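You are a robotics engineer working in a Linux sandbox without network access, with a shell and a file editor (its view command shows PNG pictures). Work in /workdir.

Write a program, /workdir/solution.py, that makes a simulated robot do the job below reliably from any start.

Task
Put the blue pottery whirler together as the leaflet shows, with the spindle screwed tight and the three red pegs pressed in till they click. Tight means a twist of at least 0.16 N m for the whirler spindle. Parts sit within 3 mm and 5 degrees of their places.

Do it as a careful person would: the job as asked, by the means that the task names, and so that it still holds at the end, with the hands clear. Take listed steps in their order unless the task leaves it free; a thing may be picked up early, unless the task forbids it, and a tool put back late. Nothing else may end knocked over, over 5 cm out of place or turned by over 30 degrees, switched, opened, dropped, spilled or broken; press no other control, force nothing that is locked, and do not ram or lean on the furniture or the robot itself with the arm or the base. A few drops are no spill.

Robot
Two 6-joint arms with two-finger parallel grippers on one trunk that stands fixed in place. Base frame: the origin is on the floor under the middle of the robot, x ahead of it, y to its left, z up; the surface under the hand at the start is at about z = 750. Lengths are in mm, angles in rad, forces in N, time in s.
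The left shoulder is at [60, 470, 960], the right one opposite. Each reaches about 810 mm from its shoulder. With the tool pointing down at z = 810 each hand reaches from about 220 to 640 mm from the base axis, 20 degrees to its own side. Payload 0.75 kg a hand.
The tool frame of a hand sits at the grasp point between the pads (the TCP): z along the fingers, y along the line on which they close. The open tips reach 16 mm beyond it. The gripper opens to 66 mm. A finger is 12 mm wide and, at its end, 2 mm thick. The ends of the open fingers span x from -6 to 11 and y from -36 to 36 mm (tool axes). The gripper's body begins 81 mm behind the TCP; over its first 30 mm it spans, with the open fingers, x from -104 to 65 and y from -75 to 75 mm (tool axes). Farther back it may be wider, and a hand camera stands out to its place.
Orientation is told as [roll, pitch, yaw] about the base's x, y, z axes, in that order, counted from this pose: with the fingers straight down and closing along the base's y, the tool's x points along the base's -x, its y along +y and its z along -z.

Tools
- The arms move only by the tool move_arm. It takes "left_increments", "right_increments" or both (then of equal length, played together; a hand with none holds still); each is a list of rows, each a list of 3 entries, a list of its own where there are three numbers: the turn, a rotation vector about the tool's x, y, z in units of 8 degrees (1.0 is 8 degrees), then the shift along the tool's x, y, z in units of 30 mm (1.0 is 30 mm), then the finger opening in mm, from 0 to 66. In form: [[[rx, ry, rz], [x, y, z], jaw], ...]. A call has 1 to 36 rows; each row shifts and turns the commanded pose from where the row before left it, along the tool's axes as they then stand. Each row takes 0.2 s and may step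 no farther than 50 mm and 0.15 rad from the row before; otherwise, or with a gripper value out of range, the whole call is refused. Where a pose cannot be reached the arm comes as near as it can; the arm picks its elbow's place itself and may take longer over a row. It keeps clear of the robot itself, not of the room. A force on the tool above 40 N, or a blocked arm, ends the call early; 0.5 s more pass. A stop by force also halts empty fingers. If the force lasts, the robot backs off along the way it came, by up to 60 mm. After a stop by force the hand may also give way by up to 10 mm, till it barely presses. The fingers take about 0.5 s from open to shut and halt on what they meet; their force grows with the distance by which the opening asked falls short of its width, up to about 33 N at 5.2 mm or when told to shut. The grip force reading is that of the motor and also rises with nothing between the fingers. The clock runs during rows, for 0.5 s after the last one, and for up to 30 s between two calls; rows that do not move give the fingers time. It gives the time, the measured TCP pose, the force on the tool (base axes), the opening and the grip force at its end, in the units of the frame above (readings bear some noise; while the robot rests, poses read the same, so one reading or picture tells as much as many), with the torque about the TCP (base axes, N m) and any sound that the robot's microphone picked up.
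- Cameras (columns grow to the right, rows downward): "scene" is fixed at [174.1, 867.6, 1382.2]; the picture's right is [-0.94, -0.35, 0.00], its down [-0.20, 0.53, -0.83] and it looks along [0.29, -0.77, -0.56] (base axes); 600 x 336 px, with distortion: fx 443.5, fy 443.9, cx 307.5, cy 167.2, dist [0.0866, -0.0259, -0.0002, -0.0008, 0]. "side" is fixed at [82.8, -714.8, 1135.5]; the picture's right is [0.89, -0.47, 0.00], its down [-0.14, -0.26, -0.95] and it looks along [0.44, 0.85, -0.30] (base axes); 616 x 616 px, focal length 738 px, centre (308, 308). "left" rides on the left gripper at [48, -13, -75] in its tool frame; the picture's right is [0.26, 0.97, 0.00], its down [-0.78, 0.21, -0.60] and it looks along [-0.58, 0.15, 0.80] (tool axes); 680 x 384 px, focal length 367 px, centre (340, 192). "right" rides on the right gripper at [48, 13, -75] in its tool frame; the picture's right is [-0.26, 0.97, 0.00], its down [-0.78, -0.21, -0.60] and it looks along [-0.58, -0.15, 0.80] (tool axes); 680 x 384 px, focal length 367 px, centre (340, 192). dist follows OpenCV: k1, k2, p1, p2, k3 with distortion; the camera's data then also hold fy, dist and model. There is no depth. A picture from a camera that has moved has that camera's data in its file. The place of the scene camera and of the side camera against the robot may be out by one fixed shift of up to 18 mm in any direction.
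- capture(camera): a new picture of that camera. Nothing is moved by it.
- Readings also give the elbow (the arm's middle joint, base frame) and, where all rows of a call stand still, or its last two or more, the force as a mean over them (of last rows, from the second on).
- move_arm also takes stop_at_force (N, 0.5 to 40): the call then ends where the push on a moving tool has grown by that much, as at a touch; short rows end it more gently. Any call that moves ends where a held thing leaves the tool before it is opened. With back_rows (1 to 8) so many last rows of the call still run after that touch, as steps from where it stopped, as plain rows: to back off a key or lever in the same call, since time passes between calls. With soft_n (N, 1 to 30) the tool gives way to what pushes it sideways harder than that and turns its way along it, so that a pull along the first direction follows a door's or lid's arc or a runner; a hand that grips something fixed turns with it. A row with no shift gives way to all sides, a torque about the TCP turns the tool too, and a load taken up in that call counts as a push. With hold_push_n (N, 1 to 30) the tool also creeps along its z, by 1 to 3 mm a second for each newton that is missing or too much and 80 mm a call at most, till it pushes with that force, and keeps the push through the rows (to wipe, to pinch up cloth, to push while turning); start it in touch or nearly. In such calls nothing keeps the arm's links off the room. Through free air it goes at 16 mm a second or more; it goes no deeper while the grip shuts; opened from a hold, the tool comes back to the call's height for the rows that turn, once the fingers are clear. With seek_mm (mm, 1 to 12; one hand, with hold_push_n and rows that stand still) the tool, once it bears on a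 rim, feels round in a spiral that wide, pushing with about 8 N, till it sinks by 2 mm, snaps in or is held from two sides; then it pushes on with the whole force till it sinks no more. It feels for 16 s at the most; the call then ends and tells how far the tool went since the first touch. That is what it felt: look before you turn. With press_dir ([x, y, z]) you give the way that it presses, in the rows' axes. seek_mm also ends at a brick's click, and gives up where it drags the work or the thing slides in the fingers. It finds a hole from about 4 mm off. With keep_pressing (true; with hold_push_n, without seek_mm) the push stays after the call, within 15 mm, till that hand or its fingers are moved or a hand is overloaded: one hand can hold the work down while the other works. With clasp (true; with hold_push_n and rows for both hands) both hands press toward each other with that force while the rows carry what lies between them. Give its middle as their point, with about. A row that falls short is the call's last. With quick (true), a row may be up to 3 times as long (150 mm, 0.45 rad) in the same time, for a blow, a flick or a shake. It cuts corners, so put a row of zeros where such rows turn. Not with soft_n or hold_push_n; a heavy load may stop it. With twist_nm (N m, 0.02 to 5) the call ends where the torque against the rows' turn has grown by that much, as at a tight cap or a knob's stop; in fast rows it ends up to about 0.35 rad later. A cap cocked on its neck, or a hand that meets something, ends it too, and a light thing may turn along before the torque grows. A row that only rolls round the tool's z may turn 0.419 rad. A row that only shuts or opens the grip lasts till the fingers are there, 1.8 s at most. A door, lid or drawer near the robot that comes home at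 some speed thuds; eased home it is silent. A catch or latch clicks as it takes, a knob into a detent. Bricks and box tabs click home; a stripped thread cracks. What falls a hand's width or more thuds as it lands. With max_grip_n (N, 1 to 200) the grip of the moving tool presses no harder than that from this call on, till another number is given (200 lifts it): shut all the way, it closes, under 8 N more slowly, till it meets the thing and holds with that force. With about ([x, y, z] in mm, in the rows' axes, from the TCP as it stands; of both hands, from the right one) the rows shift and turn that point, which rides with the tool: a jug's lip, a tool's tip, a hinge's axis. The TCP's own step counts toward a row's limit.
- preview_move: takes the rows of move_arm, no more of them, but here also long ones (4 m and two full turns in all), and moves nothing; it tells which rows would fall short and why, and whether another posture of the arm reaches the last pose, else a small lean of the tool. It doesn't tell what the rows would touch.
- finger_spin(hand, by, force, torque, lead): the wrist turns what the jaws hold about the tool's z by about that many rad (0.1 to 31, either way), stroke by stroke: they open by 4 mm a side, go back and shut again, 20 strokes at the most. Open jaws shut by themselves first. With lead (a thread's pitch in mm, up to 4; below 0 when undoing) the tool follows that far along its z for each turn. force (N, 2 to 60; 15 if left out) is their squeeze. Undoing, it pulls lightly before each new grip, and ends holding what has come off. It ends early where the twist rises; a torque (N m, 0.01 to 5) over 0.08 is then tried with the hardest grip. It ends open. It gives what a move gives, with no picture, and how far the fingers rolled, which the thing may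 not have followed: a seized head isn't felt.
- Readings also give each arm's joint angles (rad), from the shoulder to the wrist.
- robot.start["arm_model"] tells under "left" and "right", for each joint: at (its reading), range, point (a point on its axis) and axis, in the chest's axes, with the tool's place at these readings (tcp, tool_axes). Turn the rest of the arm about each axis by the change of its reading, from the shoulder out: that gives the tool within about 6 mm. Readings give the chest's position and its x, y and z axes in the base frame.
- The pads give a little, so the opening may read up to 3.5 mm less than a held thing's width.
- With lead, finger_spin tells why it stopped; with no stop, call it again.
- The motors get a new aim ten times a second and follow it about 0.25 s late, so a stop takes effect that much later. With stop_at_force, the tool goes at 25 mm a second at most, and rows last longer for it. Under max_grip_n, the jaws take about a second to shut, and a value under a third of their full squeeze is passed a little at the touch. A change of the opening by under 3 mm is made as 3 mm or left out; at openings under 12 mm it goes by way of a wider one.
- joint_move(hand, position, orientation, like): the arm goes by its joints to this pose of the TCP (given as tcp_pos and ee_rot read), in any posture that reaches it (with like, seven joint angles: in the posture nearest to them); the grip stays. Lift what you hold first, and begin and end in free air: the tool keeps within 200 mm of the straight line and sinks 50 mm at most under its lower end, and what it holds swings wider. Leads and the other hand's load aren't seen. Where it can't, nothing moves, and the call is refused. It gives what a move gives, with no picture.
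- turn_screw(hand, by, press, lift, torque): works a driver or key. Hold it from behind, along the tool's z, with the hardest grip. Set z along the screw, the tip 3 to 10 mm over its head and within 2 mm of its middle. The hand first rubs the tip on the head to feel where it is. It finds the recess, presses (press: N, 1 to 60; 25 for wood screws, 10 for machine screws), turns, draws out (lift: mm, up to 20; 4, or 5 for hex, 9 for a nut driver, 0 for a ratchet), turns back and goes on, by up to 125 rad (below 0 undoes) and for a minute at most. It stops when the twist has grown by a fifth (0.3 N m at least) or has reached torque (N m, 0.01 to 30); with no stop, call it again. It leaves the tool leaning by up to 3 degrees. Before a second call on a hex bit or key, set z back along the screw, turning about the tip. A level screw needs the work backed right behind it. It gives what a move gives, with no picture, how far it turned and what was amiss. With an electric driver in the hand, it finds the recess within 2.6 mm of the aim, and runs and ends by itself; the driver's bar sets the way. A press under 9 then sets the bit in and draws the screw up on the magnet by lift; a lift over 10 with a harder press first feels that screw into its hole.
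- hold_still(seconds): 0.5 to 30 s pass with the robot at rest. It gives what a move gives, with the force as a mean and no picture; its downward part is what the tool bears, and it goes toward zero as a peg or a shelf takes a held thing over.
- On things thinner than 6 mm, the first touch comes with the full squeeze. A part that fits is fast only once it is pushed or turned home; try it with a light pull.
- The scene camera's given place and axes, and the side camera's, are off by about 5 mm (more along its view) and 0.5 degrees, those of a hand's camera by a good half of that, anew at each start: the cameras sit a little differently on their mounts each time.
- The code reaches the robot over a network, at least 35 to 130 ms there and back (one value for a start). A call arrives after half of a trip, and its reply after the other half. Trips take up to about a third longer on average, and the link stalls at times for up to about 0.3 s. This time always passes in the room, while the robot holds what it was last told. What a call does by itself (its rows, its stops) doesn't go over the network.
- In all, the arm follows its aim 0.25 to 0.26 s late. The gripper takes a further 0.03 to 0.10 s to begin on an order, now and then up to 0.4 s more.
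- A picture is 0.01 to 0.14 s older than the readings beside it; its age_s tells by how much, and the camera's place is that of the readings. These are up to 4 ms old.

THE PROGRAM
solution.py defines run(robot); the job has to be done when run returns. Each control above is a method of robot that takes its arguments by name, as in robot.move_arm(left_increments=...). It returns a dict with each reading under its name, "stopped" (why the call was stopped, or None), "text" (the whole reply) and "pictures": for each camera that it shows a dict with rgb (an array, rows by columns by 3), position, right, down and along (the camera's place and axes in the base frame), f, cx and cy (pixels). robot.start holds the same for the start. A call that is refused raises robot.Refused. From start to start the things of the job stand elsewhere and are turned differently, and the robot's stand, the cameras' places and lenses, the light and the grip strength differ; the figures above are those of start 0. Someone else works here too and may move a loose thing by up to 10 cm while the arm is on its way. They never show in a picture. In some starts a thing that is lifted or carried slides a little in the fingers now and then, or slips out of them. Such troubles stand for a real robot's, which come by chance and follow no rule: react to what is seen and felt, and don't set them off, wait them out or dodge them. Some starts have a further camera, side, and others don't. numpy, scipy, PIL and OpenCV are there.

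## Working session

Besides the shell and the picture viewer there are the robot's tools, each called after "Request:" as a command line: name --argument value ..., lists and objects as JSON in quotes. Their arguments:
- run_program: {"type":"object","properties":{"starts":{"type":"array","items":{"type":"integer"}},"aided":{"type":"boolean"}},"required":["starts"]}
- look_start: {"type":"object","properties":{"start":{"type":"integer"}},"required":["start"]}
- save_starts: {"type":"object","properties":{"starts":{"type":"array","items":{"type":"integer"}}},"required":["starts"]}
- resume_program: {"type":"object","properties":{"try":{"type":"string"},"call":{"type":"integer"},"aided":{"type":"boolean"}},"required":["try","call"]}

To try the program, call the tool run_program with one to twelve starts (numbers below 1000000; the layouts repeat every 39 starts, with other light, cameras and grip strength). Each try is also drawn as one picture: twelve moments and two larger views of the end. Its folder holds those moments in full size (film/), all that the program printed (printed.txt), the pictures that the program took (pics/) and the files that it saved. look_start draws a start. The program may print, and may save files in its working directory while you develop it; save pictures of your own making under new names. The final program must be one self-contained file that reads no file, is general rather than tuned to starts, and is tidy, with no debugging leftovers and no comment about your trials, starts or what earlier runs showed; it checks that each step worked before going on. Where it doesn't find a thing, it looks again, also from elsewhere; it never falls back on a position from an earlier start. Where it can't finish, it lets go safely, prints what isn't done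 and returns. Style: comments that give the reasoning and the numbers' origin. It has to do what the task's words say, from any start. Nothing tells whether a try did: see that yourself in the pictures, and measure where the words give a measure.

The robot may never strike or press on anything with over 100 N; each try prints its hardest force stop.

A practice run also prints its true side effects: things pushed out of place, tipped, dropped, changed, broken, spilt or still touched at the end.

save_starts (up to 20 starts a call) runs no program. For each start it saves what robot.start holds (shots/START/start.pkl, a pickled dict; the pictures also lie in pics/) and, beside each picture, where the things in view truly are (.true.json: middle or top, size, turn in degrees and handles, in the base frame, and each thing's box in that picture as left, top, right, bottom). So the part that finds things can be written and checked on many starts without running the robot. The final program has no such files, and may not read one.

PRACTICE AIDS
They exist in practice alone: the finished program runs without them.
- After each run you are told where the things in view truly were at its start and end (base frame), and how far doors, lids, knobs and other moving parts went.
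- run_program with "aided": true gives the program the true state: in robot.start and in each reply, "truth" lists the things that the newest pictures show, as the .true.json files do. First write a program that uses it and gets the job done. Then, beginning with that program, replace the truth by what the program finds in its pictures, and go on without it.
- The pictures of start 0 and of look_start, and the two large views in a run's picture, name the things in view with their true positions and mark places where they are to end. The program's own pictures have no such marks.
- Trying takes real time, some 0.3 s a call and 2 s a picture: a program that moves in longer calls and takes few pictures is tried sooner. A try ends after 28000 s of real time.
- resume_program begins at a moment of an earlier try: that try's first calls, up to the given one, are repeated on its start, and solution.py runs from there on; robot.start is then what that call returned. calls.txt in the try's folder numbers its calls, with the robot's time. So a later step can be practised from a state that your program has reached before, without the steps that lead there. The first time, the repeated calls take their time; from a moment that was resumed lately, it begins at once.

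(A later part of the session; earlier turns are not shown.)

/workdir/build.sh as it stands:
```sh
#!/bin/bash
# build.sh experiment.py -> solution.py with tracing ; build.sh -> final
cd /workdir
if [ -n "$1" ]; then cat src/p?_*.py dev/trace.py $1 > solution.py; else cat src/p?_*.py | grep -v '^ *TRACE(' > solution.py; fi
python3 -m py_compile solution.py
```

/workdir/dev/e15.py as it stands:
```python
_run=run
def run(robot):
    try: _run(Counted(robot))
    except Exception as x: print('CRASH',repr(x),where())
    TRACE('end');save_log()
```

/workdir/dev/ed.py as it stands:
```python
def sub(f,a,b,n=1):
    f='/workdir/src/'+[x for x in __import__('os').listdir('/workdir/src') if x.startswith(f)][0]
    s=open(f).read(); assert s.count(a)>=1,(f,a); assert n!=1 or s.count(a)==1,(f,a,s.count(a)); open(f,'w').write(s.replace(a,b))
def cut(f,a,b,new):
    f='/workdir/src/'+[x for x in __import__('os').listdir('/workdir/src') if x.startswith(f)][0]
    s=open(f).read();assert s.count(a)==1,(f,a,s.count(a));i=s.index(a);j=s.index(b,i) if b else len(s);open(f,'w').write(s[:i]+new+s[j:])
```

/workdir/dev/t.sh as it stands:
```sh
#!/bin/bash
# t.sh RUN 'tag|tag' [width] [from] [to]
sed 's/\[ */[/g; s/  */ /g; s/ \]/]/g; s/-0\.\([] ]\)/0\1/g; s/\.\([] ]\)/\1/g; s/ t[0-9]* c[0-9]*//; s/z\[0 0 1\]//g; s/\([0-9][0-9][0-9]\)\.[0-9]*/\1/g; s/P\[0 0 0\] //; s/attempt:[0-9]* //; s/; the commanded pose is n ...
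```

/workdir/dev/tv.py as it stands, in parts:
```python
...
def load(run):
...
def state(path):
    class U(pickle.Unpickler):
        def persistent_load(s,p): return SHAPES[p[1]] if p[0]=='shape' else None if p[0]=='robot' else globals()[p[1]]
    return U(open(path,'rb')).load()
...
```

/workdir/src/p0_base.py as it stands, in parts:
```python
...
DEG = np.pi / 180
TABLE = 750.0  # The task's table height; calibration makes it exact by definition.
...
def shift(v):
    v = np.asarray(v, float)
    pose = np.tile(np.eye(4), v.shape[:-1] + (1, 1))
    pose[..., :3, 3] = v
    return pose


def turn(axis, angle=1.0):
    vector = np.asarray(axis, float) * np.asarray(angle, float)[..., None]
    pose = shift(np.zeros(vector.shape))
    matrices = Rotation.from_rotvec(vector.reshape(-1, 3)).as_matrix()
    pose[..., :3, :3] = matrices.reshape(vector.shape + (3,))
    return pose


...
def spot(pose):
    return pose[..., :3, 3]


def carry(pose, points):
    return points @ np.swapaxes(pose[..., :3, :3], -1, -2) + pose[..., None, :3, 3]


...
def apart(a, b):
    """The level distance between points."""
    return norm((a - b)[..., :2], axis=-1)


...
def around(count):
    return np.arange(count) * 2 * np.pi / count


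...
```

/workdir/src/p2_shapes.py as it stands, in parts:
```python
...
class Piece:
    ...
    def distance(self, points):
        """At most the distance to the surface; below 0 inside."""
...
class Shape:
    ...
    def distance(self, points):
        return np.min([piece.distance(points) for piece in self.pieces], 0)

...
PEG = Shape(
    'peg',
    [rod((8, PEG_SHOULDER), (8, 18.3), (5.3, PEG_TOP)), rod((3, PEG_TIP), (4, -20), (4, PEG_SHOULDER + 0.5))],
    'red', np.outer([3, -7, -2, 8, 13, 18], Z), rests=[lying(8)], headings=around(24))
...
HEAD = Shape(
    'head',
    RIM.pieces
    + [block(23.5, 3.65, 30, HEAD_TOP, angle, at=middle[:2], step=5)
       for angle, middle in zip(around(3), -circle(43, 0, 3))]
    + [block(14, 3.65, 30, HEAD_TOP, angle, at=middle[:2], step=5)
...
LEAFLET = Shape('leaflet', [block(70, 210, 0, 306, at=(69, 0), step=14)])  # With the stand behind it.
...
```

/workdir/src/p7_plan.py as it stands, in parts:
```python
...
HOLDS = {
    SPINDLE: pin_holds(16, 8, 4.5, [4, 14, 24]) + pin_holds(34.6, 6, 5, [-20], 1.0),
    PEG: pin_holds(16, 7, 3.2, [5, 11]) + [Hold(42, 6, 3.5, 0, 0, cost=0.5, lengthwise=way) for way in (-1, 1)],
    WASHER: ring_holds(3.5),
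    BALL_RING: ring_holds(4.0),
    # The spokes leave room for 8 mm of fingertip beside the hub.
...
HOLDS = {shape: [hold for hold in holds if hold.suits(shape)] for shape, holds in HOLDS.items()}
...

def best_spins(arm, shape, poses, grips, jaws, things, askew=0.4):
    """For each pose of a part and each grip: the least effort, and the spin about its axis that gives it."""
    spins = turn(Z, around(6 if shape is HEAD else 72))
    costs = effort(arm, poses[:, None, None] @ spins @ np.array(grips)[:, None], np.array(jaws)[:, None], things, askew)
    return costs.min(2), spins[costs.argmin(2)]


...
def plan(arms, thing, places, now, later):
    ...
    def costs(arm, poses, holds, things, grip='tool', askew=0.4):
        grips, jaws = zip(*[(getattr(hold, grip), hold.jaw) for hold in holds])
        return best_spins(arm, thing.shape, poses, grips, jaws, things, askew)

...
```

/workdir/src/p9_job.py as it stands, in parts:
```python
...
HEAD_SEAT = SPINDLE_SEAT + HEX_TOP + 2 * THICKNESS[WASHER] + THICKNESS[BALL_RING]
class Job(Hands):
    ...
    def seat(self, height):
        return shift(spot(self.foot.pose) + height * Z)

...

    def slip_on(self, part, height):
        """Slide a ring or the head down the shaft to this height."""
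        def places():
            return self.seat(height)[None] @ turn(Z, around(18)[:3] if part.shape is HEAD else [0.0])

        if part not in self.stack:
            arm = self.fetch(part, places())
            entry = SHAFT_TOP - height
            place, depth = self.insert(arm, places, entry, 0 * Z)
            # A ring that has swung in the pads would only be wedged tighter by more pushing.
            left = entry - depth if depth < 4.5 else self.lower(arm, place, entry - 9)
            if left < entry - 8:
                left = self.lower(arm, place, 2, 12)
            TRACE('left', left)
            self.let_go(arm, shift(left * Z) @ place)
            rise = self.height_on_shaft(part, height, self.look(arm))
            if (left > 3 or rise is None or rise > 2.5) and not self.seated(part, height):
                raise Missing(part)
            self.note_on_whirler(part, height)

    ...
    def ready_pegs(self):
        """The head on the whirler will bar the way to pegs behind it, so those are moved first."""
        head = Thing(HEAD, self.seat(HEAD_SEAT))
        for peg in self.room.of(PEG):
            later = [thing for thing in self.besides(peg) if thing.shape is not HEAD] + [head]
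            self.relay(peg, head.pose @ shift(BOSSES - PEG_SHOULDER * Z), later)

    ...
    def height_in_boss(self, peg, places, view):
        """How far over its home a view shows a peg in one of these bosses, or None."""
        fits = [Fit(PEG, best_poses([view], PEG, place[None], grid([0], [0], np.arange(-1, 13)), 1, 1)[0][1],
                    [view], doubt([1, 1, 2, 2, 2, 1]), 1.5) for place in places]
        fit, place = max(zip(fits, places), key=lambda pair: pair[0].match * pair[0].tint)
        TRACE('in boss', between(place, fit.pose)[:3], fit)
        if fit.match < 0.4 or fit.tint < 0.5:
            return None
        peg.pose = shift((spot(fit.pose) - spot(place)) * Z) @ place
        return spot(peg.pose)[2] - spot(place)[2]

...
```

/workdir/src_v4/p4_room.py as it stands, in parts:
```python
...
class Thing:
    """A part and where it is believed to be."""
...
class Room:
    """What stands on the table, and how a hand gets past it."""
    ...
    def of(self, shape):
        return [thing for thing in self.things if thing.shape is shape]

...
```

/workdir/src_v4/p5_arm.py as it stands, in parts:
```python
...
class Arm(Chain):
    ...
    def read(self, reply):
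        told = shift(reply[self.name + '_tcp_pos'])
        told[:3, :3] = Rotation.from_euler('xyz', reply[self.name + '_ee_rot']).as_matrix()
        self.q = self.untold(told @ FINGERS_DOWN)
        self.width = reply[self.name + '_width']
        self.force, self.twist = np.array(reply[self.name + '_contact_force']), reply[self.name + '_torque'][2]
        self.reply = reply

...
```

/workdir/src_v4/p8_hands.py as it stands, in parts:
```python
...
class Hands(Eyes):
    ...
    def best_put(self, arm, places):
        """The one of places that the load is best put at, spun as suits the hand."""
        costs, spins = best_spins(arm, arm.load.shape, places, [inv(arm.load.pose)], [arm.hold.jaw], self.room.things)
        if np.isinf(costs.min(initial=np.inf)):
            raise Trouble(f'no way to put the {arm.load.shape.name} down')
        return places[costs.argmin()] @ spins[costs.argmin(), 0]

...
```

View /workdir/runs/031_start7/film.png

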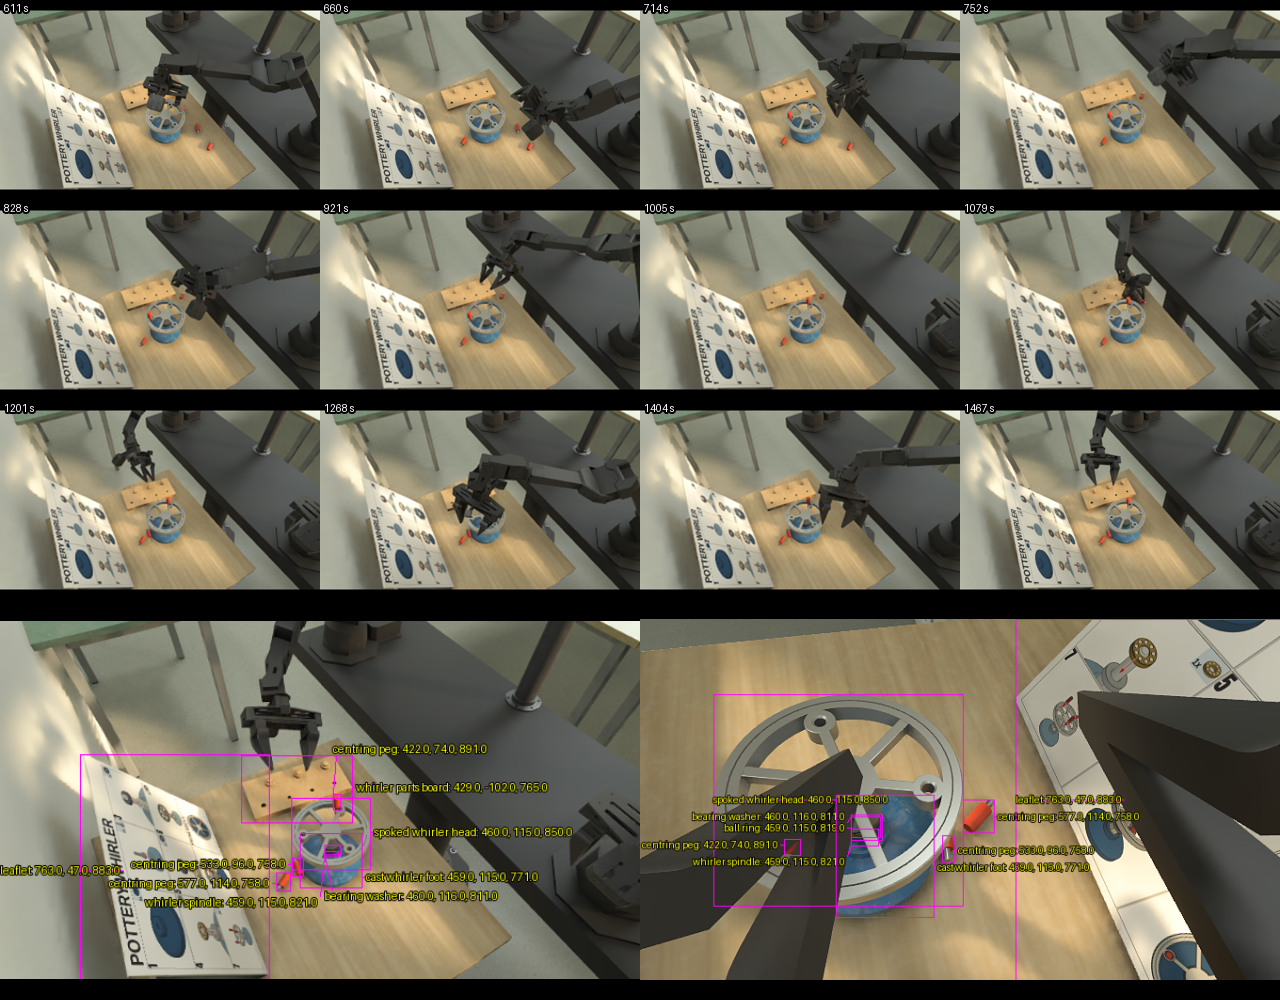

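```bash
cd /workdir; for r in runs/0*; do if [ -f $r/trace.txt ] && grep -q -E "slipped|left the tool|thud" $r/trace.txt; then echo == $r; dev/t.sh $(basename $r) 'trouble|TEXT|lifted' 200 | grep -B1 -E "slipped|left the|thud" | head -14; fi; done 2>&1 | cut -c1-220 | head -90
```

```text
== runs/020_start0
#307 lifted 36.00 [0.7 -2 -5.2] [-1.32 12.43 -26.15 -7.69 21.37 8.44]
#353 TEXT ['stopped in row 4 (left hand): the held thing left the tool'] []
#353 trouble stopped in row 4 (left hand): the held thing left the tool slip_on:1737 fetch:1651 take:1481 line:1437
--
#460 TEXT ['heard: snap'] ['heard']
#465 TEXT ['stopped in row 11 (right hand): the held thing left the tool'] []
#465 trouble stopped in row 11 (right hand): the held thing left the tool press_in:1913 line:1437
== runs/022_start48
#82 lifted 31.30 [0.9 1.9 -6.9] [-1.64 7.09 -1.61 -9.57 6.62 1.33]
#83 TEXT ['stopped in row 4 (right hand): the held thing left the tool'] []
#83 trouble stopped in row 4 (right hand): the held thing left the tool mount_spindle:1996 stand_spindle:1914 insert:1733 look_at_whirler:1672 go_to_best:1038 travel:1014 go:920
--
#378 lifted 12.60 [1 0.1 -4.9] [11.04 1.95 -10.54 5.46 7.68 -12.44]
#396 TEXT ['stopped in row 8 (right hand): the held thing left the tool'] []
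#396 trouble stopped in row 8 (right hand): the held thing left the tool press_in:2051 insert:1751 lower:1582 dip:960 go:920
== runs/022_start71
#481 lifted 41.40 [0.3 -1.3 -8.9] [-1.58 -2.7 17.2 10.9 -7.95 12.3]
#484 TEXT ['heard: thud', 'stopped in row 11 (left hand): the held thing left the tool'] ['heard']
#484 trouble stopped in row 11 (left hand): the held thing left the tool slip_on:1816 insert:1733 look_at_whirler:1677 find_whirler:1712 look_for:1297 explore:1206 go_to_best:1038 travel:1014 go:920
#506 lifted 41.40 [5.5 -3.4 -8.7] [-2.55 8.13 -12.81 0.92 12.69 -3.87]
#507 TEXT ['stopped in row 6 (left hand): the held thing left the tool'] []
#507 trouble stopped in row 6 (left hand): the held thing left the tool slip_on:1816 insert:1733 look_at_whirler:1672 go_to_best:1038 travel:1014 go:920
== runs/030_start7
#441 lifted 14.50 [7.6 -1.5 -4.3] [-3.67 -4.43 11.68 7.38 -8.79 -2.75]
#444 TEXT ['heard: thud'] ['heard', 'truth']
#445 TEXT ['heard: thud'] ['heard', 'truth']
== runs/031_start7
#395 lifted 14.30 [7.1 -2.9 -4.4] [1.92 -1.16 7.67 6.98 -6.76 -0.39]
#398 TEXT ['heard: thud'] ['heard', 'truth']
```

```bash
cd /workdir; cat dev/dry.py; cat dev/tv.py; cat dev/lg.py
```

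```text
# dry run of the job's planning on layouts from truth: dry.py seed layouts...
exec(open('/workdir/dev/plan1.py').read().replace('Hands.__new__(Hands)','Dry.__new__(Dry)'))
out=[];last=[]
TRACE=lambda *a:last.append(a)
class Dry(Job):
    def travel(s,arm,goal):
        for mover,target in ((arm.other,PARKED),(arm,goal)):
            if np.abs(mover.q-target).max()>.001:
                if s.room.route(mover,target) is None: out.append('NOWAY');pickle.dump((mover.name,mover.q,target,mover.error,mover.width,mover.load and (mover.load.shape.name,mover.load.pose),[(t.shape.name,t.pose) for t in s.room.things]),open(f'/tmp/noway_{seed}_{i}_{len(out)}.pkl','wb'))
                mover.q=target.copy()
    def grasp(s,arm,thing,hold,spin):
        arm.width=66.;s.travel(arm,arm.solve(thing.pose@spin@hold.entry@LAST_LOOK))
        p=[l for l in last if l[0] in('plan','drag')][-1]
        out.append(f"{thing.shape.name[:2]}{arm.name[0].upper()}{p[2]:.1f}"+(f'(w{hold.thickness:.0f}j{hold.jaw:.0f})' if hold.cost>.45 else ''))
        arm.q=arm.solve(thing.pose@spin@hold.entry);s.room.things.remove(thing)
        arm.load,arm.hold,arm.width=Thing(thing.shape,inv(spin@hold.tool)),hold,hold.thickness;arm.load.part=thing;arm.bare_sag=0
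    def line(s,arm,goal,*a,**k): arm.q=arm.solve(goal)
    def lower(s,arm,place,low,*a): arm.q=arm.solve(place@inv(arm.load.pose));return 0
    def lay_down(s,arm,rests): Job.lay_down(s,arm,rests);out[-1]+='>'+'b'*int(spot(rests[0])[2]>772)
    def look_at_whirler(s,*a): pass
    def put(s,arm,places,entry):
        place=s.best_put(arm,places);s.travel(arm,arm.solve(shift((entry+22)*Z)@place@inv(arm.load.pose)));s.lower(arm,place,0)
        s.stack.append(arm.load.part);s.let_go(arm,place)
seed=int(sys.argv[1])
for i in map(int,sys.argv[2:]):
    e=world(i);e.stack=[];e.head=None;e.astray=[];e.left.other,e.right.other=e.right,e.left;e.room.unknown=25;rng=np.random.default_rng(seed*100+i)
    for a in e.arms:
        a.grip=lambda *x:0;a.bend=lambda *x:0;a.force=0;a.sag=0;type(a).pose=property(lambda a:a.tool(a.q))
        if seed: a.error=rng.normal(size=18)*ERROR_SIZES*.7;a.error[12:14]=rng.normal(size=2)*5
    out=[];t0=time.time();f0=e.foot.middle.copy();r=e.room
    try:
        e.make_ready();out.append(f'[{apart(f0,e.foot.middle):.0f}]')
        sp=r.of(SPINDLE)[0];pl=e.seat(SPINDLE_START)[None];e.put(e.fetch(sp,pl),pl,2)
        W=r.of(WASHER)
        for p in (W[0],r.of(BALL_RING)[0],W[1],r.of(HEAD)[0]):
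            if p.shape is HEAD: e.ready_pegs()
            h=e.next_height();pl=e.seat(h)[None]@turn(Z,around(18)[:3] if p.shape is HEAD else [0.]);e.put(e.fetch(p,pl),pl,SHAFT_TOP-h)
        e.head=p
        for peg in sorted(r.of(PEG),key=lambda p:p.middle[1]): e.put(e.fetch(peg,e.free_bosses()),e.free_bosses(),11)
    except Trouble as x:
        p=[l for l in last if l[0] in('plan','drag')][-1];out.append(f'FAIL {x} {p[1].middle[:2].round() if p[0]=="plan" else p[1]}')
    print(i,f'{time.time()-t0:.0f}s',' '.join(out),flush=True)
# offline helpers: load library, posed views of run 004
import glob,pickle,time,json,sys
exec(''.join(open(f).read() for f in sorted(glob.glob('/workdir/src/p?_*.py'))))
np.set_printoptions(precision=2,suppress=True,linewidth=220)
class Fake(Chain):
    width=66.;load=None
    def __init__(s,n): Chain.__init__(s,n);s.name=n
def draw(view,items,scale=1):
    im=view.rgb[...,::-1].copy();im[view.free==0]=im[view.free==0]//2+[60,0,0]
    im=cv2.resize(im,None,fx=scale,fy=scale,interpolation=cv2.INTER_CUBIC)
    for shape,pose,txt in items:
        uv=(view.project(carry(pose,shape.seen(pose,view.eye)[0]))+.5)*scale-.5
        for u in np.clip(uv,-99,9999): cv2.circle(im,(int(u[0]*4),int(u[1]*4)),2,(0,255,0),-1,cv2.LINE_AA,2)
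        c=np.clip(uv.mean(0),-99,9999);cv2.putText(im,txt,(int(c[0])-20,int(c[1])-15),0,0.45,(255,0,255),1)
    return im
def sheet(ims,cols,out='/tmp/a.png',scale=1):
    ims=list(ims)
    while len(ims)%cols: ims.append(ims[0]*0)
    cv2.imwrite(out,cv2.resize(np.vstack([np.hstack(ims[i:i+cols]) for i in range(0,len(ims),cols)]),None,fx=scale,fy=scale,interpolation=cv2.INTER_AREA))
def run_pics(run,hands=('left','right')):
    out=[]
    for f in sorted(glob.glob(f'/workdir/runs/{run}/pics/*.json')):
        h=f[:-5].split('_')[-1]
        if h in hands:
            p=json.load(open(f));p=p.get('camera',p) if 'position' not in p else p
            p={k:np.array(v) if isinstance(v,list) else v for k,v in p.items()};p['rgb']=cv2.imread(f[:-4]+'png')[...,::-1].copy();p['file']=f
            out.append((h,p))
    return out
def load(run):
    d=pickle.load(open(f'/workdir/runs/{run}/views.pkl','rb'));A={}
    for n,err,w in zip(('left','right'),d['err'],d['wood']): A[n]=Fake(n);A[n].error=err;A[n].wood=w
    V=[]
    for n,q,width,png in d['views']:
        a=A[n];a.width=width;c=a.told(q)@a.mount
        V.append(View(dict(right=c[:3,0],down=c[:3,1],along=c[:3,2],position=c[:3,3],rgb=cv2.imdecode(png,1),f=367.4,cx=340,cy=192),a))
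    for a in A.values(): a.wood=np.median(np.hstack([v.wood() for v in V if v.arm is a]),1)
    return A,V,d['foot']
def truth(run):
    i=int(run.split('start')[1])%39;T={}
    for f in glob.glob(f'/workdir/shots/{i}/pics/*.true.json'):
        for x in json.load(open(f))['things']: T[(x['name'],tuple(x['centre']))]=x
    return list(T.values())
RUNS=['008_start0','009_start7','009_start13','009_start24','009_start27']
SHAPES={s.name:s for s in (FOOT,SPINDLE,PEG,WASHER,BALL_RING,HEAD,BOARD,LEAFLET,RIM,SHEET)}
def look(run,n):
    d=pickle.load(open(f'/workdir/runs/{run}/looks/{n}.pkl','rb'));a=Fake(d['arm']);a.error=d['err'];a.wood=d['wood'];a.width=d['width']
    a.load=d['load'] and Thing(SHAPES[d['load'][0]],d['load'][1]);a.hold=type('H',(),dict(pad=d['pad']))
    c=a.told(d['q'])@a.mount
    v=View(dict(right=c[:3,0],down=c[:3,1],along=c[:3,2],position=c[:3,3],rgb=cv2.imread(f'/workdir/runs/{run}/looks/{n}.png')[...,::-1].copy(),f=d['focal'],cx=d['centre'][0]+.5,cy=d['centre'][1]+.5),a)
    v.things=[Thing(SHAPES[n],p) for n,p in d['things']];return v
def state(path):
    class U(pickle.Unpickler):
        def persistent_load(s,p): return SHAPES[p[1]] if p[0]=='shape' else None if p[0]=='robot' else globals()[p[1]]
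    return U(open(path,'rb')).load()
TRACE=lambda *a:0
# lg.py RUN lookN from to : joints, true-ish tool place, force and nearest things per call
exec(open('/workdir/dev/tv.py').read())
run=sys.argv[1];L=pickle.load(open(f'/workdir/runs/{run}/log.pkl','rb'));v=look(run,int(sys.argv[2]));a=v.arm;h=a.name
for n,k,arg,out in L:
    if int(sys.argv[3])<=n<=int(sys.argv[4]):
        told=shift(out[h+'_tcp_pos']);told[:3,:3]=Rotation.from_euler('xyz',out[h+'_ee_rot']).as_matrix();q=a.untold(told@FINGERS_DOWN);T=a.tool(q)
        P=carry(T,np.r_[BODY,both_fingers(FINGER,out[h+'_width']).reshape(-1,3)]);d=[(float(t.distance(P).min().round(1)),t.shape.name,carry(inv(T),P)[t.distance(P).argmin()].round().tolist()) for t in v.things]
        print(n,q,spot(T).round(1),out[h+'_contact_force'],out[h+'_width'],*sorted(d,key=lambda x:x[0])[0],'minx',P[:,0].min().round(),out['stopped'] or '')
print(T[:3,:3].T.ravel())
```

```bash
cd /workdir; cat > dev/reach.py <<'EOF'
# can a peg that lies near the finished whirler be taken?
exec(open('/workdir/dev/tv.py').read())
e=state(sys.argv[1]);r=e.room
for a in e.arms: a.shunned=[]
base=[t for t in r.things if t.shape is not PEG];c=e.foot.middle
print('foot',c,apart(c,spot(e.left.shoulder)),'leaflet',spot(r.of(LEAFLET)[0].pose))
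away=np.arctan2(*(c-spot(e.left.shoulder))[1::-1])
holds=HOLDS[PEG];G,J=zip(*[(h.entry,h.jaw) for h in holds]);print(len(holds))
for ang in np.arange(-120,121,30):
    row=[]
    for rad in (80,95,115,140):
        s=''
        for hd in np.arange(0,360,45):
            p=shift(np.r_[c[:2]+rad*np.array([np.cos(away+ang*DEG),np.sin(away+ang*DEG)]),TABLE])@turn(Z,away+hd*DEG)@PEG.rests[0]
            if Room(base).distance(carry(p,PEG.skin),table=False).min()<0: s+=' ';continue
            k=[best_spins(a,PEG,p[None],G,J,base)[0].min() for a in e.arms]
            s+='X' if np.isinf(min(k)) else '.' if min(k)<3 else 'o'
        row.append(s)
    print(f'{ang:5d}',' | '.join(row),flush=True)
EOF
export OMP_NUM_THREADS=1; (time python3 dev/reach.py runs/021_start7/state_331.pkl > /tmp/r1 2>&1 &) ; python3 dev/reach.py runs/021_start13/state_350.pkl > /tmp/r2 2>&1; sleep 5; cat /tmp/r1 /tmp/r2
```

```text
foot [466.62 118.35 770.78] 537.5848030611636 leaflet [677.82  53.51 754.12]
158
 -120    ..  . | ........ | ........ | ........
  -90 .   .    | ........ | ........ | ........
  -60 ..   .   | ........ | ........ | X.. ... 
  -30  .   ..  | o...o... | ........ | ........
    0   X   X  | XXXXXXXX | XX.XXX.X | XX..XX..
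   30   XX   X | XXXXXXXX | XXXXXXXX | XXXXXXXX
   60 X  X   X | XX..XX.o | Xo..Xo.. | ........
foot [464.95 114.71 771.1 ] 538.7114636206591 leaflet [663.55 194.41 754.22]
158
 -120    ..  . | ........ | ........ | ........
  -90 .   .    | X...o... |  .   .   |         
  -60 X.   .   |  X   X   |          |         
  -30  .   .o  |  X   X   |          |         
    0   X   X  | XXXXXXXX | XXXXXXoX |  X   X  
   30   XX   X | XXXXXXXX | XXXXXXXX | XXXXXXXX
   60 X  X   X | XX..XX.o | Xo..Xo.. | ........
   90 .   .    | ........ | ........ | ........
  120  .  ..   | ........ | ........ | ........
```

```bash
cd /workdir; cat > /tmp/e.py <<'EOF'
exec(open('/workdir/dev/ed.py').read())
sub('p9',"if fit.match < 0.4 or fit.tint < 0.5:","if fit.match < 0.4 or fit.tint < 0.6:")
sub('p7','''def best_spins(arm, shape, poses, grips, jaws, things, askew=0.4):
    """For each pose of a part and each grip: the least effort, and the spin about its axis that gives it."""
    spins = turn(Z, around(6 if shape is HEAD else 72))
''','''def best_spins(arm, count, poses, grips, jaws, things, askew=0.4):
    """For each pose of a part and each grip: the least effort, and which of count spins about its axis gives it."""
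    spins = turn(Z, around(count))
''')
sub('p7',"return best_spins(arm, thing.shape, poses, grips, jaws, things, askew)","return best_spins(arm, 6 if thing.shape is HEAD else 72, poses, grips, jaws, things, askew)")
sub('p8',"        costs, spins = best_spins(arm, arm.load.shape, places, [inv(arm.load.pose)], [arm.hold.jaw], self.room.things)\n",
"        count = 3 if arm.load.shape is HEAD else 72\n        costs, spins = best_spins(arm, count, places, [inv(arm.load.pose)], [arm.hold.jaw], self.room.things)\n")
sub('p9','''            return self.seat(height)[None] @ turn(Z, around(18)[:3] if part.shape is HEAD else [0.0])
''','''            return self.head_places() if part.shape is HEAD else self.seat(height)[None]
''')
sub('p9','''    def slip_on(self, part, height):
''','''    def head_places(self):
        """The head is put on with no boss right behind the shaft, where the left hand reaches worst."""
        x, y, _ = spot(self.left.shoulder) - self.foot.middle
        return self.seat(HEAD_SEAT) @ turn(Z, np.arctan2(y, x) + np.array([0, 15, 30]) * DEG)

    def slip_on(self, part, height):
''')
sub('p9',"        head = Thing(HEAD, self.seat(HEAD_SEAT))\n","        head = Thing(HEAD, self.head_places()[1])\n")
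EOF
python3 /tmp/e.py; sed -i 's/pl=e.seat(h)\[None\]@turn(Z,around(18)\[:3\] if p.shape is HEAD else \[0.\])/pl=e.head_places() if p.shape is HEAD else e.seat(h)[None]/' dev/dry.py; sed -i 's/best_spins(a,PEG,/best_spins(a,72,/' dev/reach.py; cat dev/plan1.py | head -30; export OMP_NUM_THREADS=1
(timeout 560 python3 dev/dry.py 1 0 1 2 3 4 5 6 7 8 9 > /tmp/d1 2>&1 &); timeout 560 python3 dev/dry.py 1 10 11 12 13 14 15 16 17 18 19 > /tmp/d2 2>&1; cat /tmp/d1 /tmp/d2
```

```text
# offline planning over the layouts, from truth
exec(open('/workdir/dev/tv.py').read())
TRACE=lambda *a:0
def world(i):
    e=Hands.__new__(Hands);e.room=Room(unknown=0);e.chance=np.random.default_rng(0)
    e.left,e.right=e.arms=Fake('left'),Fake('right')
    for a in e.arms: a.q=PARKED.copy();a.load=None;a.jaw=66
    T=truth(f'start{i}');seen=set()
    ft=[t for t in T if 'foot' in t['name']][0]['centre']
    for t in T:
        n=t['name'].split()[-1];c=np.array(t['centre']);yaw=t['yaw']*DEG
        if (n,tuple(c)) in seen: continue
        seen.add((n,tuple(c)))
        if n=='foot': e.foot=th=Thing(FOOT,shift([*c[:2],750]))
        elif n=='head': th=Thing(HEAD,shift([*c[:2],750])@turn(Z,yaw))
        elif n=='board': th=Thing(BOARD,shift([*c[:2],750])@turn(Z,yaw+np.pi/2))
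        elif n in('washer','ring'): th=Thing(WASHER if n=='washer' else BALL_RING,shift([*c[:2],776]))
        elif n in('peg','spindle'): th=Thing(PEG if n=='peg' else SPINDLE,shift(c)@turn(Z,yaw+(np.pi if n=='peg' else -np.pi/2))@turn(Y,t['tilt']*DEG))
        elif n=='leaflet': th=Thing(LEAFLET,shift([c[0]-92,c[1],750])@turn(Z,yaw+np.pi/2)@LEANING)
        e.room.things.append(th)
    if not e.room.of(LEAFLET): e.room.things.append(Thing(LEAFLET,shift([ft[0]+195,ft[1],750])@LEANING))
    return e
0 63s [0] spR3.9(w35j47) waL0.7 baL1.4 waR2.0 peL4.3> peR6.3> heL0.0 peL2.1 peL3.7(w16j44) peL1.8
1 78s peL4.3> foL1.9 [140] spR1.7 waR0.7 baR0.7 waR0.7 peR5.9(w42j54)> heL0.1 peR1.8 peR1.9 peL1.8
2 69s [0] spL2.6 waL0.8 baL1.7 waR2.0 peR5.0(w42j54)> peR7.4> peL4.3> heL0.0 peL1.9 peL2.0 peL1.8
3 71s foL0.1 [40] spL4.8> spR2.2 waR0.7 baR0.7 waR0.7 peL4.3> peL8.3(w16j44)> heL0.0 peR1.9 peL1.9 peL1.8
4 52s [0] spL3.5 waL1.0 baL1.5 waR1.8 peL6.0(w16j37)> peL5.6> heL0.0 peR2.0 peR1.8 peL1.9
5 71s [0] spL3.9 waR0.7 baR0.7 waR0.7 peL4.4> peL8.6(w16j37)> heL0.0 peR6.2(w16j44) peL1.8 peL1.8
6 64s foL0.1 [34] spR2.3 waL0.8 baR1.1 waR1.1 peL4.9> peR5.2> heL0.0 peL1.9 peL2.4 peL1.8
7 47s [0] spL2.3 waL0.9 baL1.7 waR1.8 peL5.2> peR6.5(w42j54)> heL0.0 peR2.0 peR2.1 peL1.8
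10 77s [0] spR2.4 waL1.2 baR1.8 waR1.8 peL6.0(w42j54)> peL7.2(w16j37)> peR4.3> heL0.0 peR1.8 peL2.0 peL1.8
11 42s [0] spR3.2 waL0.9 baR1.8 waR1.8 peL5.6> heL0.0 peR2.0 peR3.1 peL1.8
12 50s [0] spR5.0(w35j47) waL0.9 baL1.6 waR1.9 peR4.3> heL0.0 peR2.2 peR1.8 peL2.3
13 57s [0] spL2.3 waL0.7 baL1.3 waR1.7 peR6.1> peL6.8(w42j54)> heL0.0 peR2.0 peL4.1(w16j44) peL1.9
14 42s [0] spR2.4 waL1.3 baR1.7 waR1.7 peL5.9> heL0.0 peR2.0 peR3.5(w16j37) peL1.9
15 46s [0] spR1.6 waR0.7 baR0.7 waR0.7 heL0.0 peR2.0 peR1.8 peL4.0(w16j44)
16 56s [0] spR3.0 waL1.1 baL1.5 waR1.7 peL4.9> heL0.0 peR2.3 peL1.8 peL3.4(w16j37)
17 57s [0] spL5.6> spL2.1 waL0.9 baL1.7 waR1.7 peR4.7> heL0.0 peR4.0 peL2.0 peL4.0(w16j44)
18 50s [0] spR2.4 waL1.4 baR1.7 waR1.7 peR5.5> heL0.0 peR4.0(w16j44) peL2.0 peL3.2(w16j37)
19 42s [0] spL2.4 waL0.7 baL1.4 waR1.7 peR5.4> heL0.0 peL2.5 peL2.0 peL2.1
```

```bash
cd /workdir; ./build.sh dev/e15.py
```

```text
(no output)
```

Request:
run_program --starts '[48,40,47,0,2,3]'

```text
start 48: the program ran to its end; ended at 986 s after 519 calls; force stops 0; side effects: none; picture: runs/032_start48/film.png
truly, at the start (base frame, mm): bearing washer middle [310.0, -215.0, 779.0], turned 90.0 degrees; ball ring middle [385.0, -215.0, 780.0], turned 90.0 degrees; bearing washer middle [460.0, -215.0, 779.0], turned 90.0 degrees; spoked whirler head middle [461.0, 224.0, 770.0], turned 142.0 degrees; whirler spindle middle [360.0, -107.0, 763.0], turned -81.0 degrees; centring peg middle [452.0, -99.0, 758.0], turned 139.0 degrees; centring peg middle [585.0, -212.0, 758.0], turned 164.0 degrees; centring peg middle [464.0, -272.0, 758.0], turned -97.0 degrees; cast whirler foot middle [410.0, 15.0, 771.0], turned -90.0 degrees; whirler parts board middle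 [400.0, -185.0, 765.0], turned -90.0 degrees
truly, at the end (base frame, mm): bearing washer middle [393.0, 55.0, 811.0], turned -112.0 degrees; ball ring middle [393.0, 55.0, 819.0], turned -105.0 degrees; bearing washer middle [393.0, 54.0, 826.0], turned 111.0 degrees; spoked whirler head middle [393.0, 55.0, 850.0], turned 156.0 degrees; whirler spindle middle [393.0, 55.0, 821.0], turned -11.0 degrees; centring peg middle [448.0, 61.0, 880.0], turned -93.0 degrees; centring peg middle [359.0, 99.0, 880.0], turned 145.0 degrees; centring peg middle [370.0, 3.0, 880.0], turned -65.0 degrees; whirler parts board middle [399.0, -188.0, 765.0], turned -89.0 degrees
Trouble: the spindle does not lie in the fingers as it should
Done: spindle screwed tight
Done: first washer
Done: ball ring
Done: second washer
Done: head
Done: first peg
Trouble: the peg is not where it was
Done: second peg
Done: third peg

start 40: the program ran to its end; ended at 973 s after 470 calls; force stops 0; side effects: none; picture: runs/032_start40/film.png
truly, at the start (base frame, mm): bearing washer middle [449.0, -305.0, 779.0], turned 96.0 degrees; ball ring middle [524.0, -297.0, 780.0], turned 96.0 degrees; bearing washer middle [598.0, -289.0, 779.0], turned 96.0 degrees; spoked whirler head middle [570.0, 175.0, 770.0], turned -178.0 degrees; whirler spindle middle [455.0, -194.0, 772.0], turned 0.0 degrees; centring peg middle [630.0, -47.0, 758.0], turned 118.0 degrees; centring peg middle [397.0, 42.0, 758.0], turned -169.0 degrees; centring peg middle [330.0, -200.0, 758.0], turned -89.0 degrees; cast whirler foot middle [510.0, -35.0, 771.0], turned -90.0 degrees; whirler parts board middle [535.0, -266.0, 765.0], turned -84.0 degrees
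truly, at the end (base frame, mm): bearing washer middle [420.0, 78.0, 811.0], turned -18.0 degrees; ball ring middle [420.0, 78.0, 819.0], turned 30.0 degrees; bearing washer middle [421.0, 78.0, 826.0], turned 73.0 degrees; spoked whirler head middle [420.0, 79.0, 850.0], turned 161.0 degrees; whirler spindle middle [420.0, 78.0, 821.0], turned 165.0 degrees; centring peg middle [402.0, 26.0, 880.0], turned -134.0 degrees; centring peg middle [384.0, 121.0, 880.0], turned -179.0 degrees; centring peg middle [475.0, 89.0, 880.0], turned -88.0 degrees; whirler parts board middle [534.0, -266.0, 765.0], turned -84.0 degrees
Done: spindle screwed tight
Done: first washer
Done: ball ring
Done: second washer
Done: head
Done: first peg
Done: second peg
Done: third peg

start 47: the program ran to its end; ended at 966 s after 522 calls; force stops 0; side effects: none; picture: runs/032_start47/film.png
truly, at the start (base frame, mm): bearing washer middle [410.0, -165.0, 779.0], turned 90.0 degrees; ball ring middle [485.0, -165.0, 780.0], turned 90.0 degrees; bearing washer middle [560.0, -165.0, 779.0], turned 90.0 degrees; spoked whirler head middle [600.0, 268.0, 770.0], turned 85.0 degrees; whirler spindle middle [383.0, 6.0, 763.0], turned 73.0 degrees; centring peg middle [614.0, -9.0, 758.0], turned 55.0 degrees; centring peg middle [335.0, -180.0, 758.0], turned 24.0 degrees; centring peg middle [464.0, 260.0, 758.0], turned 52.0 degrees; cast whirler foot middle [510.0, 65.0, 771.0], turned -90.0 degrees; whirler parts board middle [500.0, -135.0, 765.0], turned -90.0 degrees
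truly, at the end (base frame, mm): bearing washer middle [467.0, 116.0, 826.0], turned -145.0 degrees; ball ring middle [467.0, 116.0, 819.0], turned 178.0 degrees; bearing washer middle [467.0, 116.0, 811.0], turned 171.0 degrees; spoked whirler head middle [467.0, 116.0, 850.0], turned 56.0 degrees; whirler spindle middle [467.0, 116.0, 821.0], turned 111.0 degrees; centring peg middle [420.0, 146.0, 880.0], turned -81.0 degrees; centring peg middle [463.0, 60.0, 880.0], turned -179.0 degrees; centring peg middle [516.0, 140.0, 880.0], turned 21.0 degrees
Done: spindle screwed tight
Done: first washer
Done: ball ring
Done: second washer
Done: head
Done: first peg
Done: second peg
Trouble: the peg stands beside its hole
Done: third peg

start 0: the program ran to its end; ended at 371 s after 105 calls; force stops 0; side effects: none; picture: runs/032_start0/film.png
truly, at the start (base frame, mm): bearing washer middle [360.0, -115.0, 779.0], turned 90.0 degrees; ball ring middle [435.0, -115.0, 780.0], turned 90.0 degrees; bearing washer middle [510.0, -115.0, 779.0], turned 90.0 degrees; spoked whirler head middle [488.0, 314.0, 770.0], turned -133.0 degrees; whirler spindle middle [315.0, -166.0, 763.0], turned 85.0 degrees; centring peg middle [334.0, 22.0, 758.0], turned -149.0 degrees; centring peg middle [316.0, 171.0, 758.0], turned -140.0 degrees; centring peg middle [641.0, -187.0, 758.0], turned 162.0 degrees; whirler parts board middle [450.0, -85.0, 765.0], turned -90.0 degrees; cast whirler foot middle [460.0, 115.0, 771.0], turned -90.0 degrees
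truly, at the end (base frame, mm): bearing washer middle [360.0, -115.0, 779.0], turned 90.0 degrees; ball ring middle [435.0, -115.0, 780.0], turned 90.0 degrees; bearing washer middle [510.0, -115.0, 779.0], turned 90.0 degrees; spoked whirler head middle [488.0, 314.0, 770.0], turned -133.0 degrees; whirler spindle middle [315.0, -166.0, 763.0], turned 85.0 degrees; centring peg middle [334.0, 22.0, 758.0], turned -149.0 degrees; centring peg middle [316.0, 171.0, 758.0], turned -140.0 degrees; centring peg middle [641.0, -187.0, 758.0], turned 162.0 degrees
Giving up, since not all parts could be found. Not done: spindle screwed tight, first washer, ball ring, second washer, head, first peg, second peg, third peg.

start 2: the program ran to its end; ended at 1069 s after 573 calls; force stops 0; side effects: none; picture: runs/032_start2/film.png
truly, at the start (base frame, mm): bearing washer middle [360.0, -115.0, 779.0], turned 90.0 degrees; ball ring middle [435.0, -115.0, 780.0], turned 90.0 degrees; bearing washer middle [510.0, -115.0, 779.0], turned 90.0 degrees; spoked whirler head middle [451.0, 317.0, 770.0], turned -125.0 degrees; whirler spindle middle [326.0, 122.0, 763.0], turned 99.0 degrees; centring peg middle [501.0, -187.0, 758.0], turned -138.0 degrees; centring peg middle [567.0, 13.0, 758.0], turned -150.0 degrees; centring peg middle [317.0, 45.0, 758.0], turned -164.0 degrees; whirler parts board middle [450.0, -85.0, 765.0], turned -90.0 degrees; cast whirler foot middle [460.0, 115.0, 771.0], turned -90.0 degrees
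truly, at the end (base frame, mm): bearing washer middle [455.0, 120.0, 811.0], turned 135.0 degrees; ball ring middle [455.0, 120.0, 819.0], turned -157.0 degrees; bearing washer middle [455.0, 119.0, 826.0], turned -169.0 degrees; spoked whirler head middle [455.0, 119.0, 850.0], turned -35.0 degrees; whirler spindle middle [455.0, 119.0, 821.0], turned 25.0 degrees; centring peg middle [400.0, 124.0, 880.0], turned -128.0 degrees; centring peg middle [487.0, 164.0, 880.0], turned 70.0 degrees; centring peg middle [479.0, 68.0, 880.0], turned -133.0 degrees
Done: spindle screwed tight
Done: first washer
Done: ball ring
Done: second washer
Done: head
Done: first peg
Trouble: the peg stands beside its hole
Done: second peg
Done: third peg

start 3: the program ran to its end; ended at 799 s after 409 calls; force stops 0; side effects: none; picture: runs/032_start3/film.png
truly, at the start (base frame, mm): bearing washer middle [303.0, -175.0, 779.0], turned 86.0 degrees; ball ring middle [378.0, -179.0, 780.0], turned 86.0 degrees; bearing washer middle [453.0, -184.0, 779.0], turned 86.0 degrees; spoked whirler head middle [417.0, 245.0, 770.0], turned -99.0 degrees; whirler spindle middle [318.0, 9.0, 763.0], turned -121.0 degrees; centring peg middle [461.0, -38.0, 758.0], turned 85.0 degrees; centring peg middle [336.0, 114.0, 758.0], turned 165.0 degrees; centring peg middle [610.0, 31.0, 758.0], turned 16.0 degrees; whirler parts board middle [395.0, -150.0, 765.0], turned -94.0 degrees; cast whirler foot middle [460.0, 65.0, 771.0], turned -90.0 degrees
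truly, at the end (base frame, mm): bearing washer middle [292.0, -140.0, 771.0], turned 109.0 degrees; ball ring middle [413.0, 65.0, 819.0], turned -122.0 degrees; bearing washer middle [413.0, 66.0, 811.0], turned -131.0 degrees; spoked whirler head middle [417.0, 245.0, 770.0], turned -99.0 degrees; whirler spindle middle [412.0, 65.0, 821.0], turned 149.0 degrees; centring peg middle [461.0, -38.0, 758.0], turned 85.0 degrees; centring peg middle [336.0, 114.0, 758.0], turned 165.0 degrees; centring peg middle [610.0, 31.0, 758.0], turned 16.0 degrees
Trouble: stopped in row 4 (right hand): the held thing left the tool; the commanded pose is now the measured one
Done: spindle screwed tight
Done: first washer
Done: ball ring
Trouble: stopped in row 6 (right hand): the held thing left the tool; the commanded pose is now the measured one
Trouble: the washer is not where it was
Trouble: the washer is not where it was
Trouble: the washer is not where it was
Trouble: the fingers missed the washer
Trouble: the washer is not where it was
Trouble: the washer is not where it was
Trouble: the fingers missed the washer
Trouble: the washer is not where it was
Giving up, since the trouble does not end. Not done: second washer, head, first peg, second peg, third peg.
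```

```bash
cd /workdir; dev/t.sh 032_start0 'search|leaflet|board|things' 190 | awk 'NR<14 || /peg|spindle/' | head -50
```

```text
#36 leaflet [sheet [661 165 755] z[0.49 0.04 0.87] m0.80 v0.17 t0.78]
#42 search 0.82 [head [491 309 748]  m0.87 v0.92 t0.96] 3 True True [head [491 309 748]  m0.89 v1.00 t0.98]
#42 search 0.91 [peg [333 18.35 756] z[0.86 0.51 -0.01] m0.91 v1.00 t0.99] 3 True True [peg [333 18.83 756] z[0.86 0.5 0.03] m0.91 v1.00 t0.96]
#42 search 0.90 [peg [316 168 757] z[0.78 0.63 0.02] m0.87 v1.00 t0.99] 3 True True [peg [316 168 756] z[0.77 0.64 0.06] m0.86 v0.96 t0.96]
#42 search 0.77 [peg [637 -193 758] z[0.94 -0.33 -0.01] m0.93 v1.00 t0.82] 2 True True [peg [637 -194 757] z[0.93 -0.36 -0.01] m0.87 v1.00 t0.81]
#42 search 0.89 [washer [507 -120 775]  m0.77 v0.95 t0.89] 3 True True [washer [507 -121 775]  m0.95 v1.00 t0.98]
#42 search 0.84 [washer [357 -117 776]  m0.87 v0.92 t0.99] 3 True True [washer [357 -117 776]  m0.81 v0.82 t0.97]
#42 search 0.90 [ball ring [432 -119 775]  m0.94 v1.00 t0.91] 3 True True [ball ring [432 -118 775]  m0.95 v1.00 t0.79]
#42 search 0.48 [spindle [223 -46.25 772] z[0.6 0.78 0.14] m0.43 v0.63 t0.98] 2 True True [spindle [221 -45.01 772] z[0.66 0.74 0.14] m0.36 v0.30 t0.84]
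#42 search 0.48 [spindle [208 -48.77 769] z[0.62 0.74 0.24] m0.50 v0.44 t0.93] 3 True True [spindle [208 -46.6 769] z[0.58 0.78 0.23] m0.35 v0.12 t0.50]
#42 search 0.45 [spindle [348 -240 764] z[0.89 -0.45 -0.07] m0.37 v0.44 t0.98] 2 True True [spindle [347 -240 764] z[0.93 -0.36 -0.04] m0.43 v0.72 t0.97]
#42 search 0.45 [spindle [529 -220 761] z[0.98 -0.07 -0.19] m0.38 v1.00 t0.95] 2 True True [spindle [529 -219 761] z[0.98 -0.06 -0.19] m0.43 v1.00 t0.97]
#42 board 0.68 [board [448 -90.39 749]  m0.87 v0.70 t1.00]
#48 search 0.48 [spindle [223 -46.25 772] z[0.6 0.78 0.14] m0.43 v0.63 t0.98] 2 True True [spindle [221 -45.01 772] z[0.66 0.74 0.14] m0.36 v0.30 t0.84]
#48 search 0.48 [spindle [208 -48.77 769] z[0.62 0.74 0.24] m0.50 v0.44 t0.93] 3 True True [spindle [208 -46.6 769] z[0.58 0.78 0.23] m0.35 v0.12 t0.50]
#48 search 0.45 [spindle [348 -240 764] z[0.89 -0.45 -0.07] m0.37 v0.44 t0.98] 2 True True [spindle [347 -240 764] z[0.93 -0.36 -0.04] m0.43 v0.72 t0.97]
#48 search 0.45 [spindle [529 -220 761] z[0.98 -0.07 -0.19] m0.38 v1.00 t0.95] 2 True True [spindle [529 -219 761] z[0.98 -0.06 -0.19] m0.43 v1.00 t0.97]
#63 search 0.47 [spindle [231 -68.72 771] z[0.03 0.98 0.18] m0.42 v0.60 t0.94] 2 True True [spindle [231 -67.7 771] z[0.01 0.98 0.22] m0.43 v0.94 t0.97]
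#63 search 0.48 [spindle [224 -72.18 772] z[0.05 0.97 0.22] m0.46 v0.44 t0.97] 2 True True [spindle [224 -73.58 772] z[0.05 0.98 0.17] m0.37 v0.80 t0.97]
```

```bash
cd /workdir; dev/t.sh 032_start3 'search|fallen|plan|before|at|gripped|trouble|TEXT' 190 230 | head -70
```

```text
#233 TEXT ['stopped in row 3 (left hand): the torque grew by the amount asked'] []
#246 plan <washer [451 -186 776] > 0.68 right H(w38 jaw52 h4 tilt24 c0.0) None
#249 before <washer [451 -186 776] > [washer [451 -185 775]  m0.73 v1.00 t0.98]
#254 at [-0.51 -1 -0.25] [5.6 4.1 0.2]
#255 gripped 36.80 [-0.4 -0.89 0.01] [7.7 7.3 1.4]
#274 plan <ball ring [377 -182 776] > 0.65 right H(w38 jaw52 h4 tilt24 c0.0) None
#276 before <ball ring [377 -182 776] > [ball ring [376 -180 775]  m0.86 v1.00 t0.85]
#281 at [0.06 0.1 0.71] [5.8 5.7 -2.1]
#282 gripped 36.80 [0.59 0.52 1.09] [3 2.3 -0.4]
#301 plan <washer [302 -176 776] > 0.64 right H(w38 jaw52 h4 tilt24 c0.0) None
#303 before <washer [302 -176 776] > [washer [301 -175 775]  m0.73 v1.00 t0.98]
#310 at [-0.87 -1.15 -1.1] [-1 -1.5 2.6]
#311 gripped 36.40 [-0.91 -0.91 -0.84] [-0.1 0.4 5.1]
#313 TEXT ['stopped in row 6 (right hand): the held thing left the tool'] []
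#313 trouble stopped in row 6 (right hand): the held thing left the tool slip_on:1917 insert:1825 look_at_whirler:1763 go_to_best:1059 travel:1035 go:947
#321 search 0.77 [washer [302 -144 775]  m0.69 v1.00 t0.74] 2 True True [washer [302 -143 775]  m0.76 v1.00 t0.98]
#321 plan <washer [302 -144 776] > 0.63 right H(w38 jaw52 h4 tilt24 c0.0) None
#323 before <washer [302 -144 776] > [washer [303 -136 775]  m0.45 v1.00 t0.98]
#323 trouble the washer is not where it was slip_on:1915 fetch:1812 take:1585 grasp:1560
#330 search 0.85 [washer [302 -143 775]  m0.62 v1.00 t0.77] 2 True True [washer [299 -141 775]  m0.76 v1.00 t0.96]
#330 plan <washer [302 -143 776] > 0.69 right H(w38 jaw52 h4 tilt24 c0.0) None
#333 before <washer [302 -143 776] > [washer [305 -152 775]  m0.37 v1.00 t0.69]
#333 trouble the washer is not where it was slip_on:1915 fetch:1812 take:1585 grasp:1560
#340 search 0.63 [washer [303 -154 776]  m0.64 v1.00 t0.57] 2 True True [washer [302 -155 776]  m0.59 v1.00 t0.28]
#340 plan <washer [303 -154 776] > 0.75 right H(w38 jaw52 h4 tilt24 c0.0) None
#343 before <washer [303 -154 776] > [washer [301 -145 776]  m0.51 v1.00 t0.40]
#343 trouble the washer is not where it was slip_on:1915 fetch:1812 take:1585 grasp:1560
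#350 search 0.91 [washer [299 -142 775]  m0.69 v1.00 t0.92] 2 True True [washer [300 -141 775]  m0.84 v1.00 t0.94]
#350 plan <washer [299 -142 776] > 0.80 right H(w38 jaw52 h4 tilt24 c0.0) None
#353 before <washer [299 -142 776] > [washer [296 -137 775]  m0.55 v1.00 t0.98]
#358 at [0.78 -0.55 -0.43] [0.2 1.8 1.8]
#359 gripped 0.00 [0.69 0.22 -0.03] [-0.2 3 3.8]
#362 trouble the fingers missed the washer slip_on:1915 fetch:1812 take:1585 grasp:1581
#364 plan <washer [296 -137 775] > 0.76 left H(w38 jaw52 h4 tilt24 c0.0) None
#367 before <washer [296 -137 775] > [washer [300 -139 775] z[0 -0.01 1] m0.41 v1.00 t0.98]
#367 trouble the washer is not where it was slip_on:1915 fetch:1812 take:1585 grasp:1560
#374 search 0.94 [washer [306 -150 775]  m0.62 v1.00 t0.94] 2 True True [washer [306 -150 775]  m0.61 v1.00 t0.98]
#374 plan <washer [306 -150 776] > 0.80 right H(w38 jaw52 h4 tilt24 c0.0) None
#376 before <washer [306 -150 776] > [washer [306 -157 775]  m0.44 v1.00 t0.97]
#376 trouble the washer is not where it was slip_on:1915 fetch:1812 take:1585 grasp:1560
#383 search 0.88 [washer [302 -141 775]  m0.65 v1.00 t0.88] 2 True True [washer [302 -141 775]  m0.86 v1.00 t0.98]
#383 plan <washer [302 -141 776] > 1.08 left H(w38 jaw52 h4 tilt24 c0.0) None
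#385 before <washer [302 -141 776] > [washer [305 -138 775]  m0.53 v1.00 t0.98]
#395 at [-0.01 -0.86 0.82] [-6.7 16.2 1.4]
#396 gripped 0.00 [-0.76 0.94 -1.01] [-1.7 4.3 2.6]
#399 trouble the fingers missed the washer slip_on:1915 fetch:1812 take:1585 grasp:1581
#401 plan <washer [305 -138 775] > 1.17 right H(w38 jaw52 h4 tilt24 c0.0) None
#404 before <washer [305 -138 775] > [washer [297 -147 775]  m0.22 v1.00 t0.50]
#404 trouble the washer is not where it was slip_on:1915 fetch:1812 take:1585 grasp:1560
```

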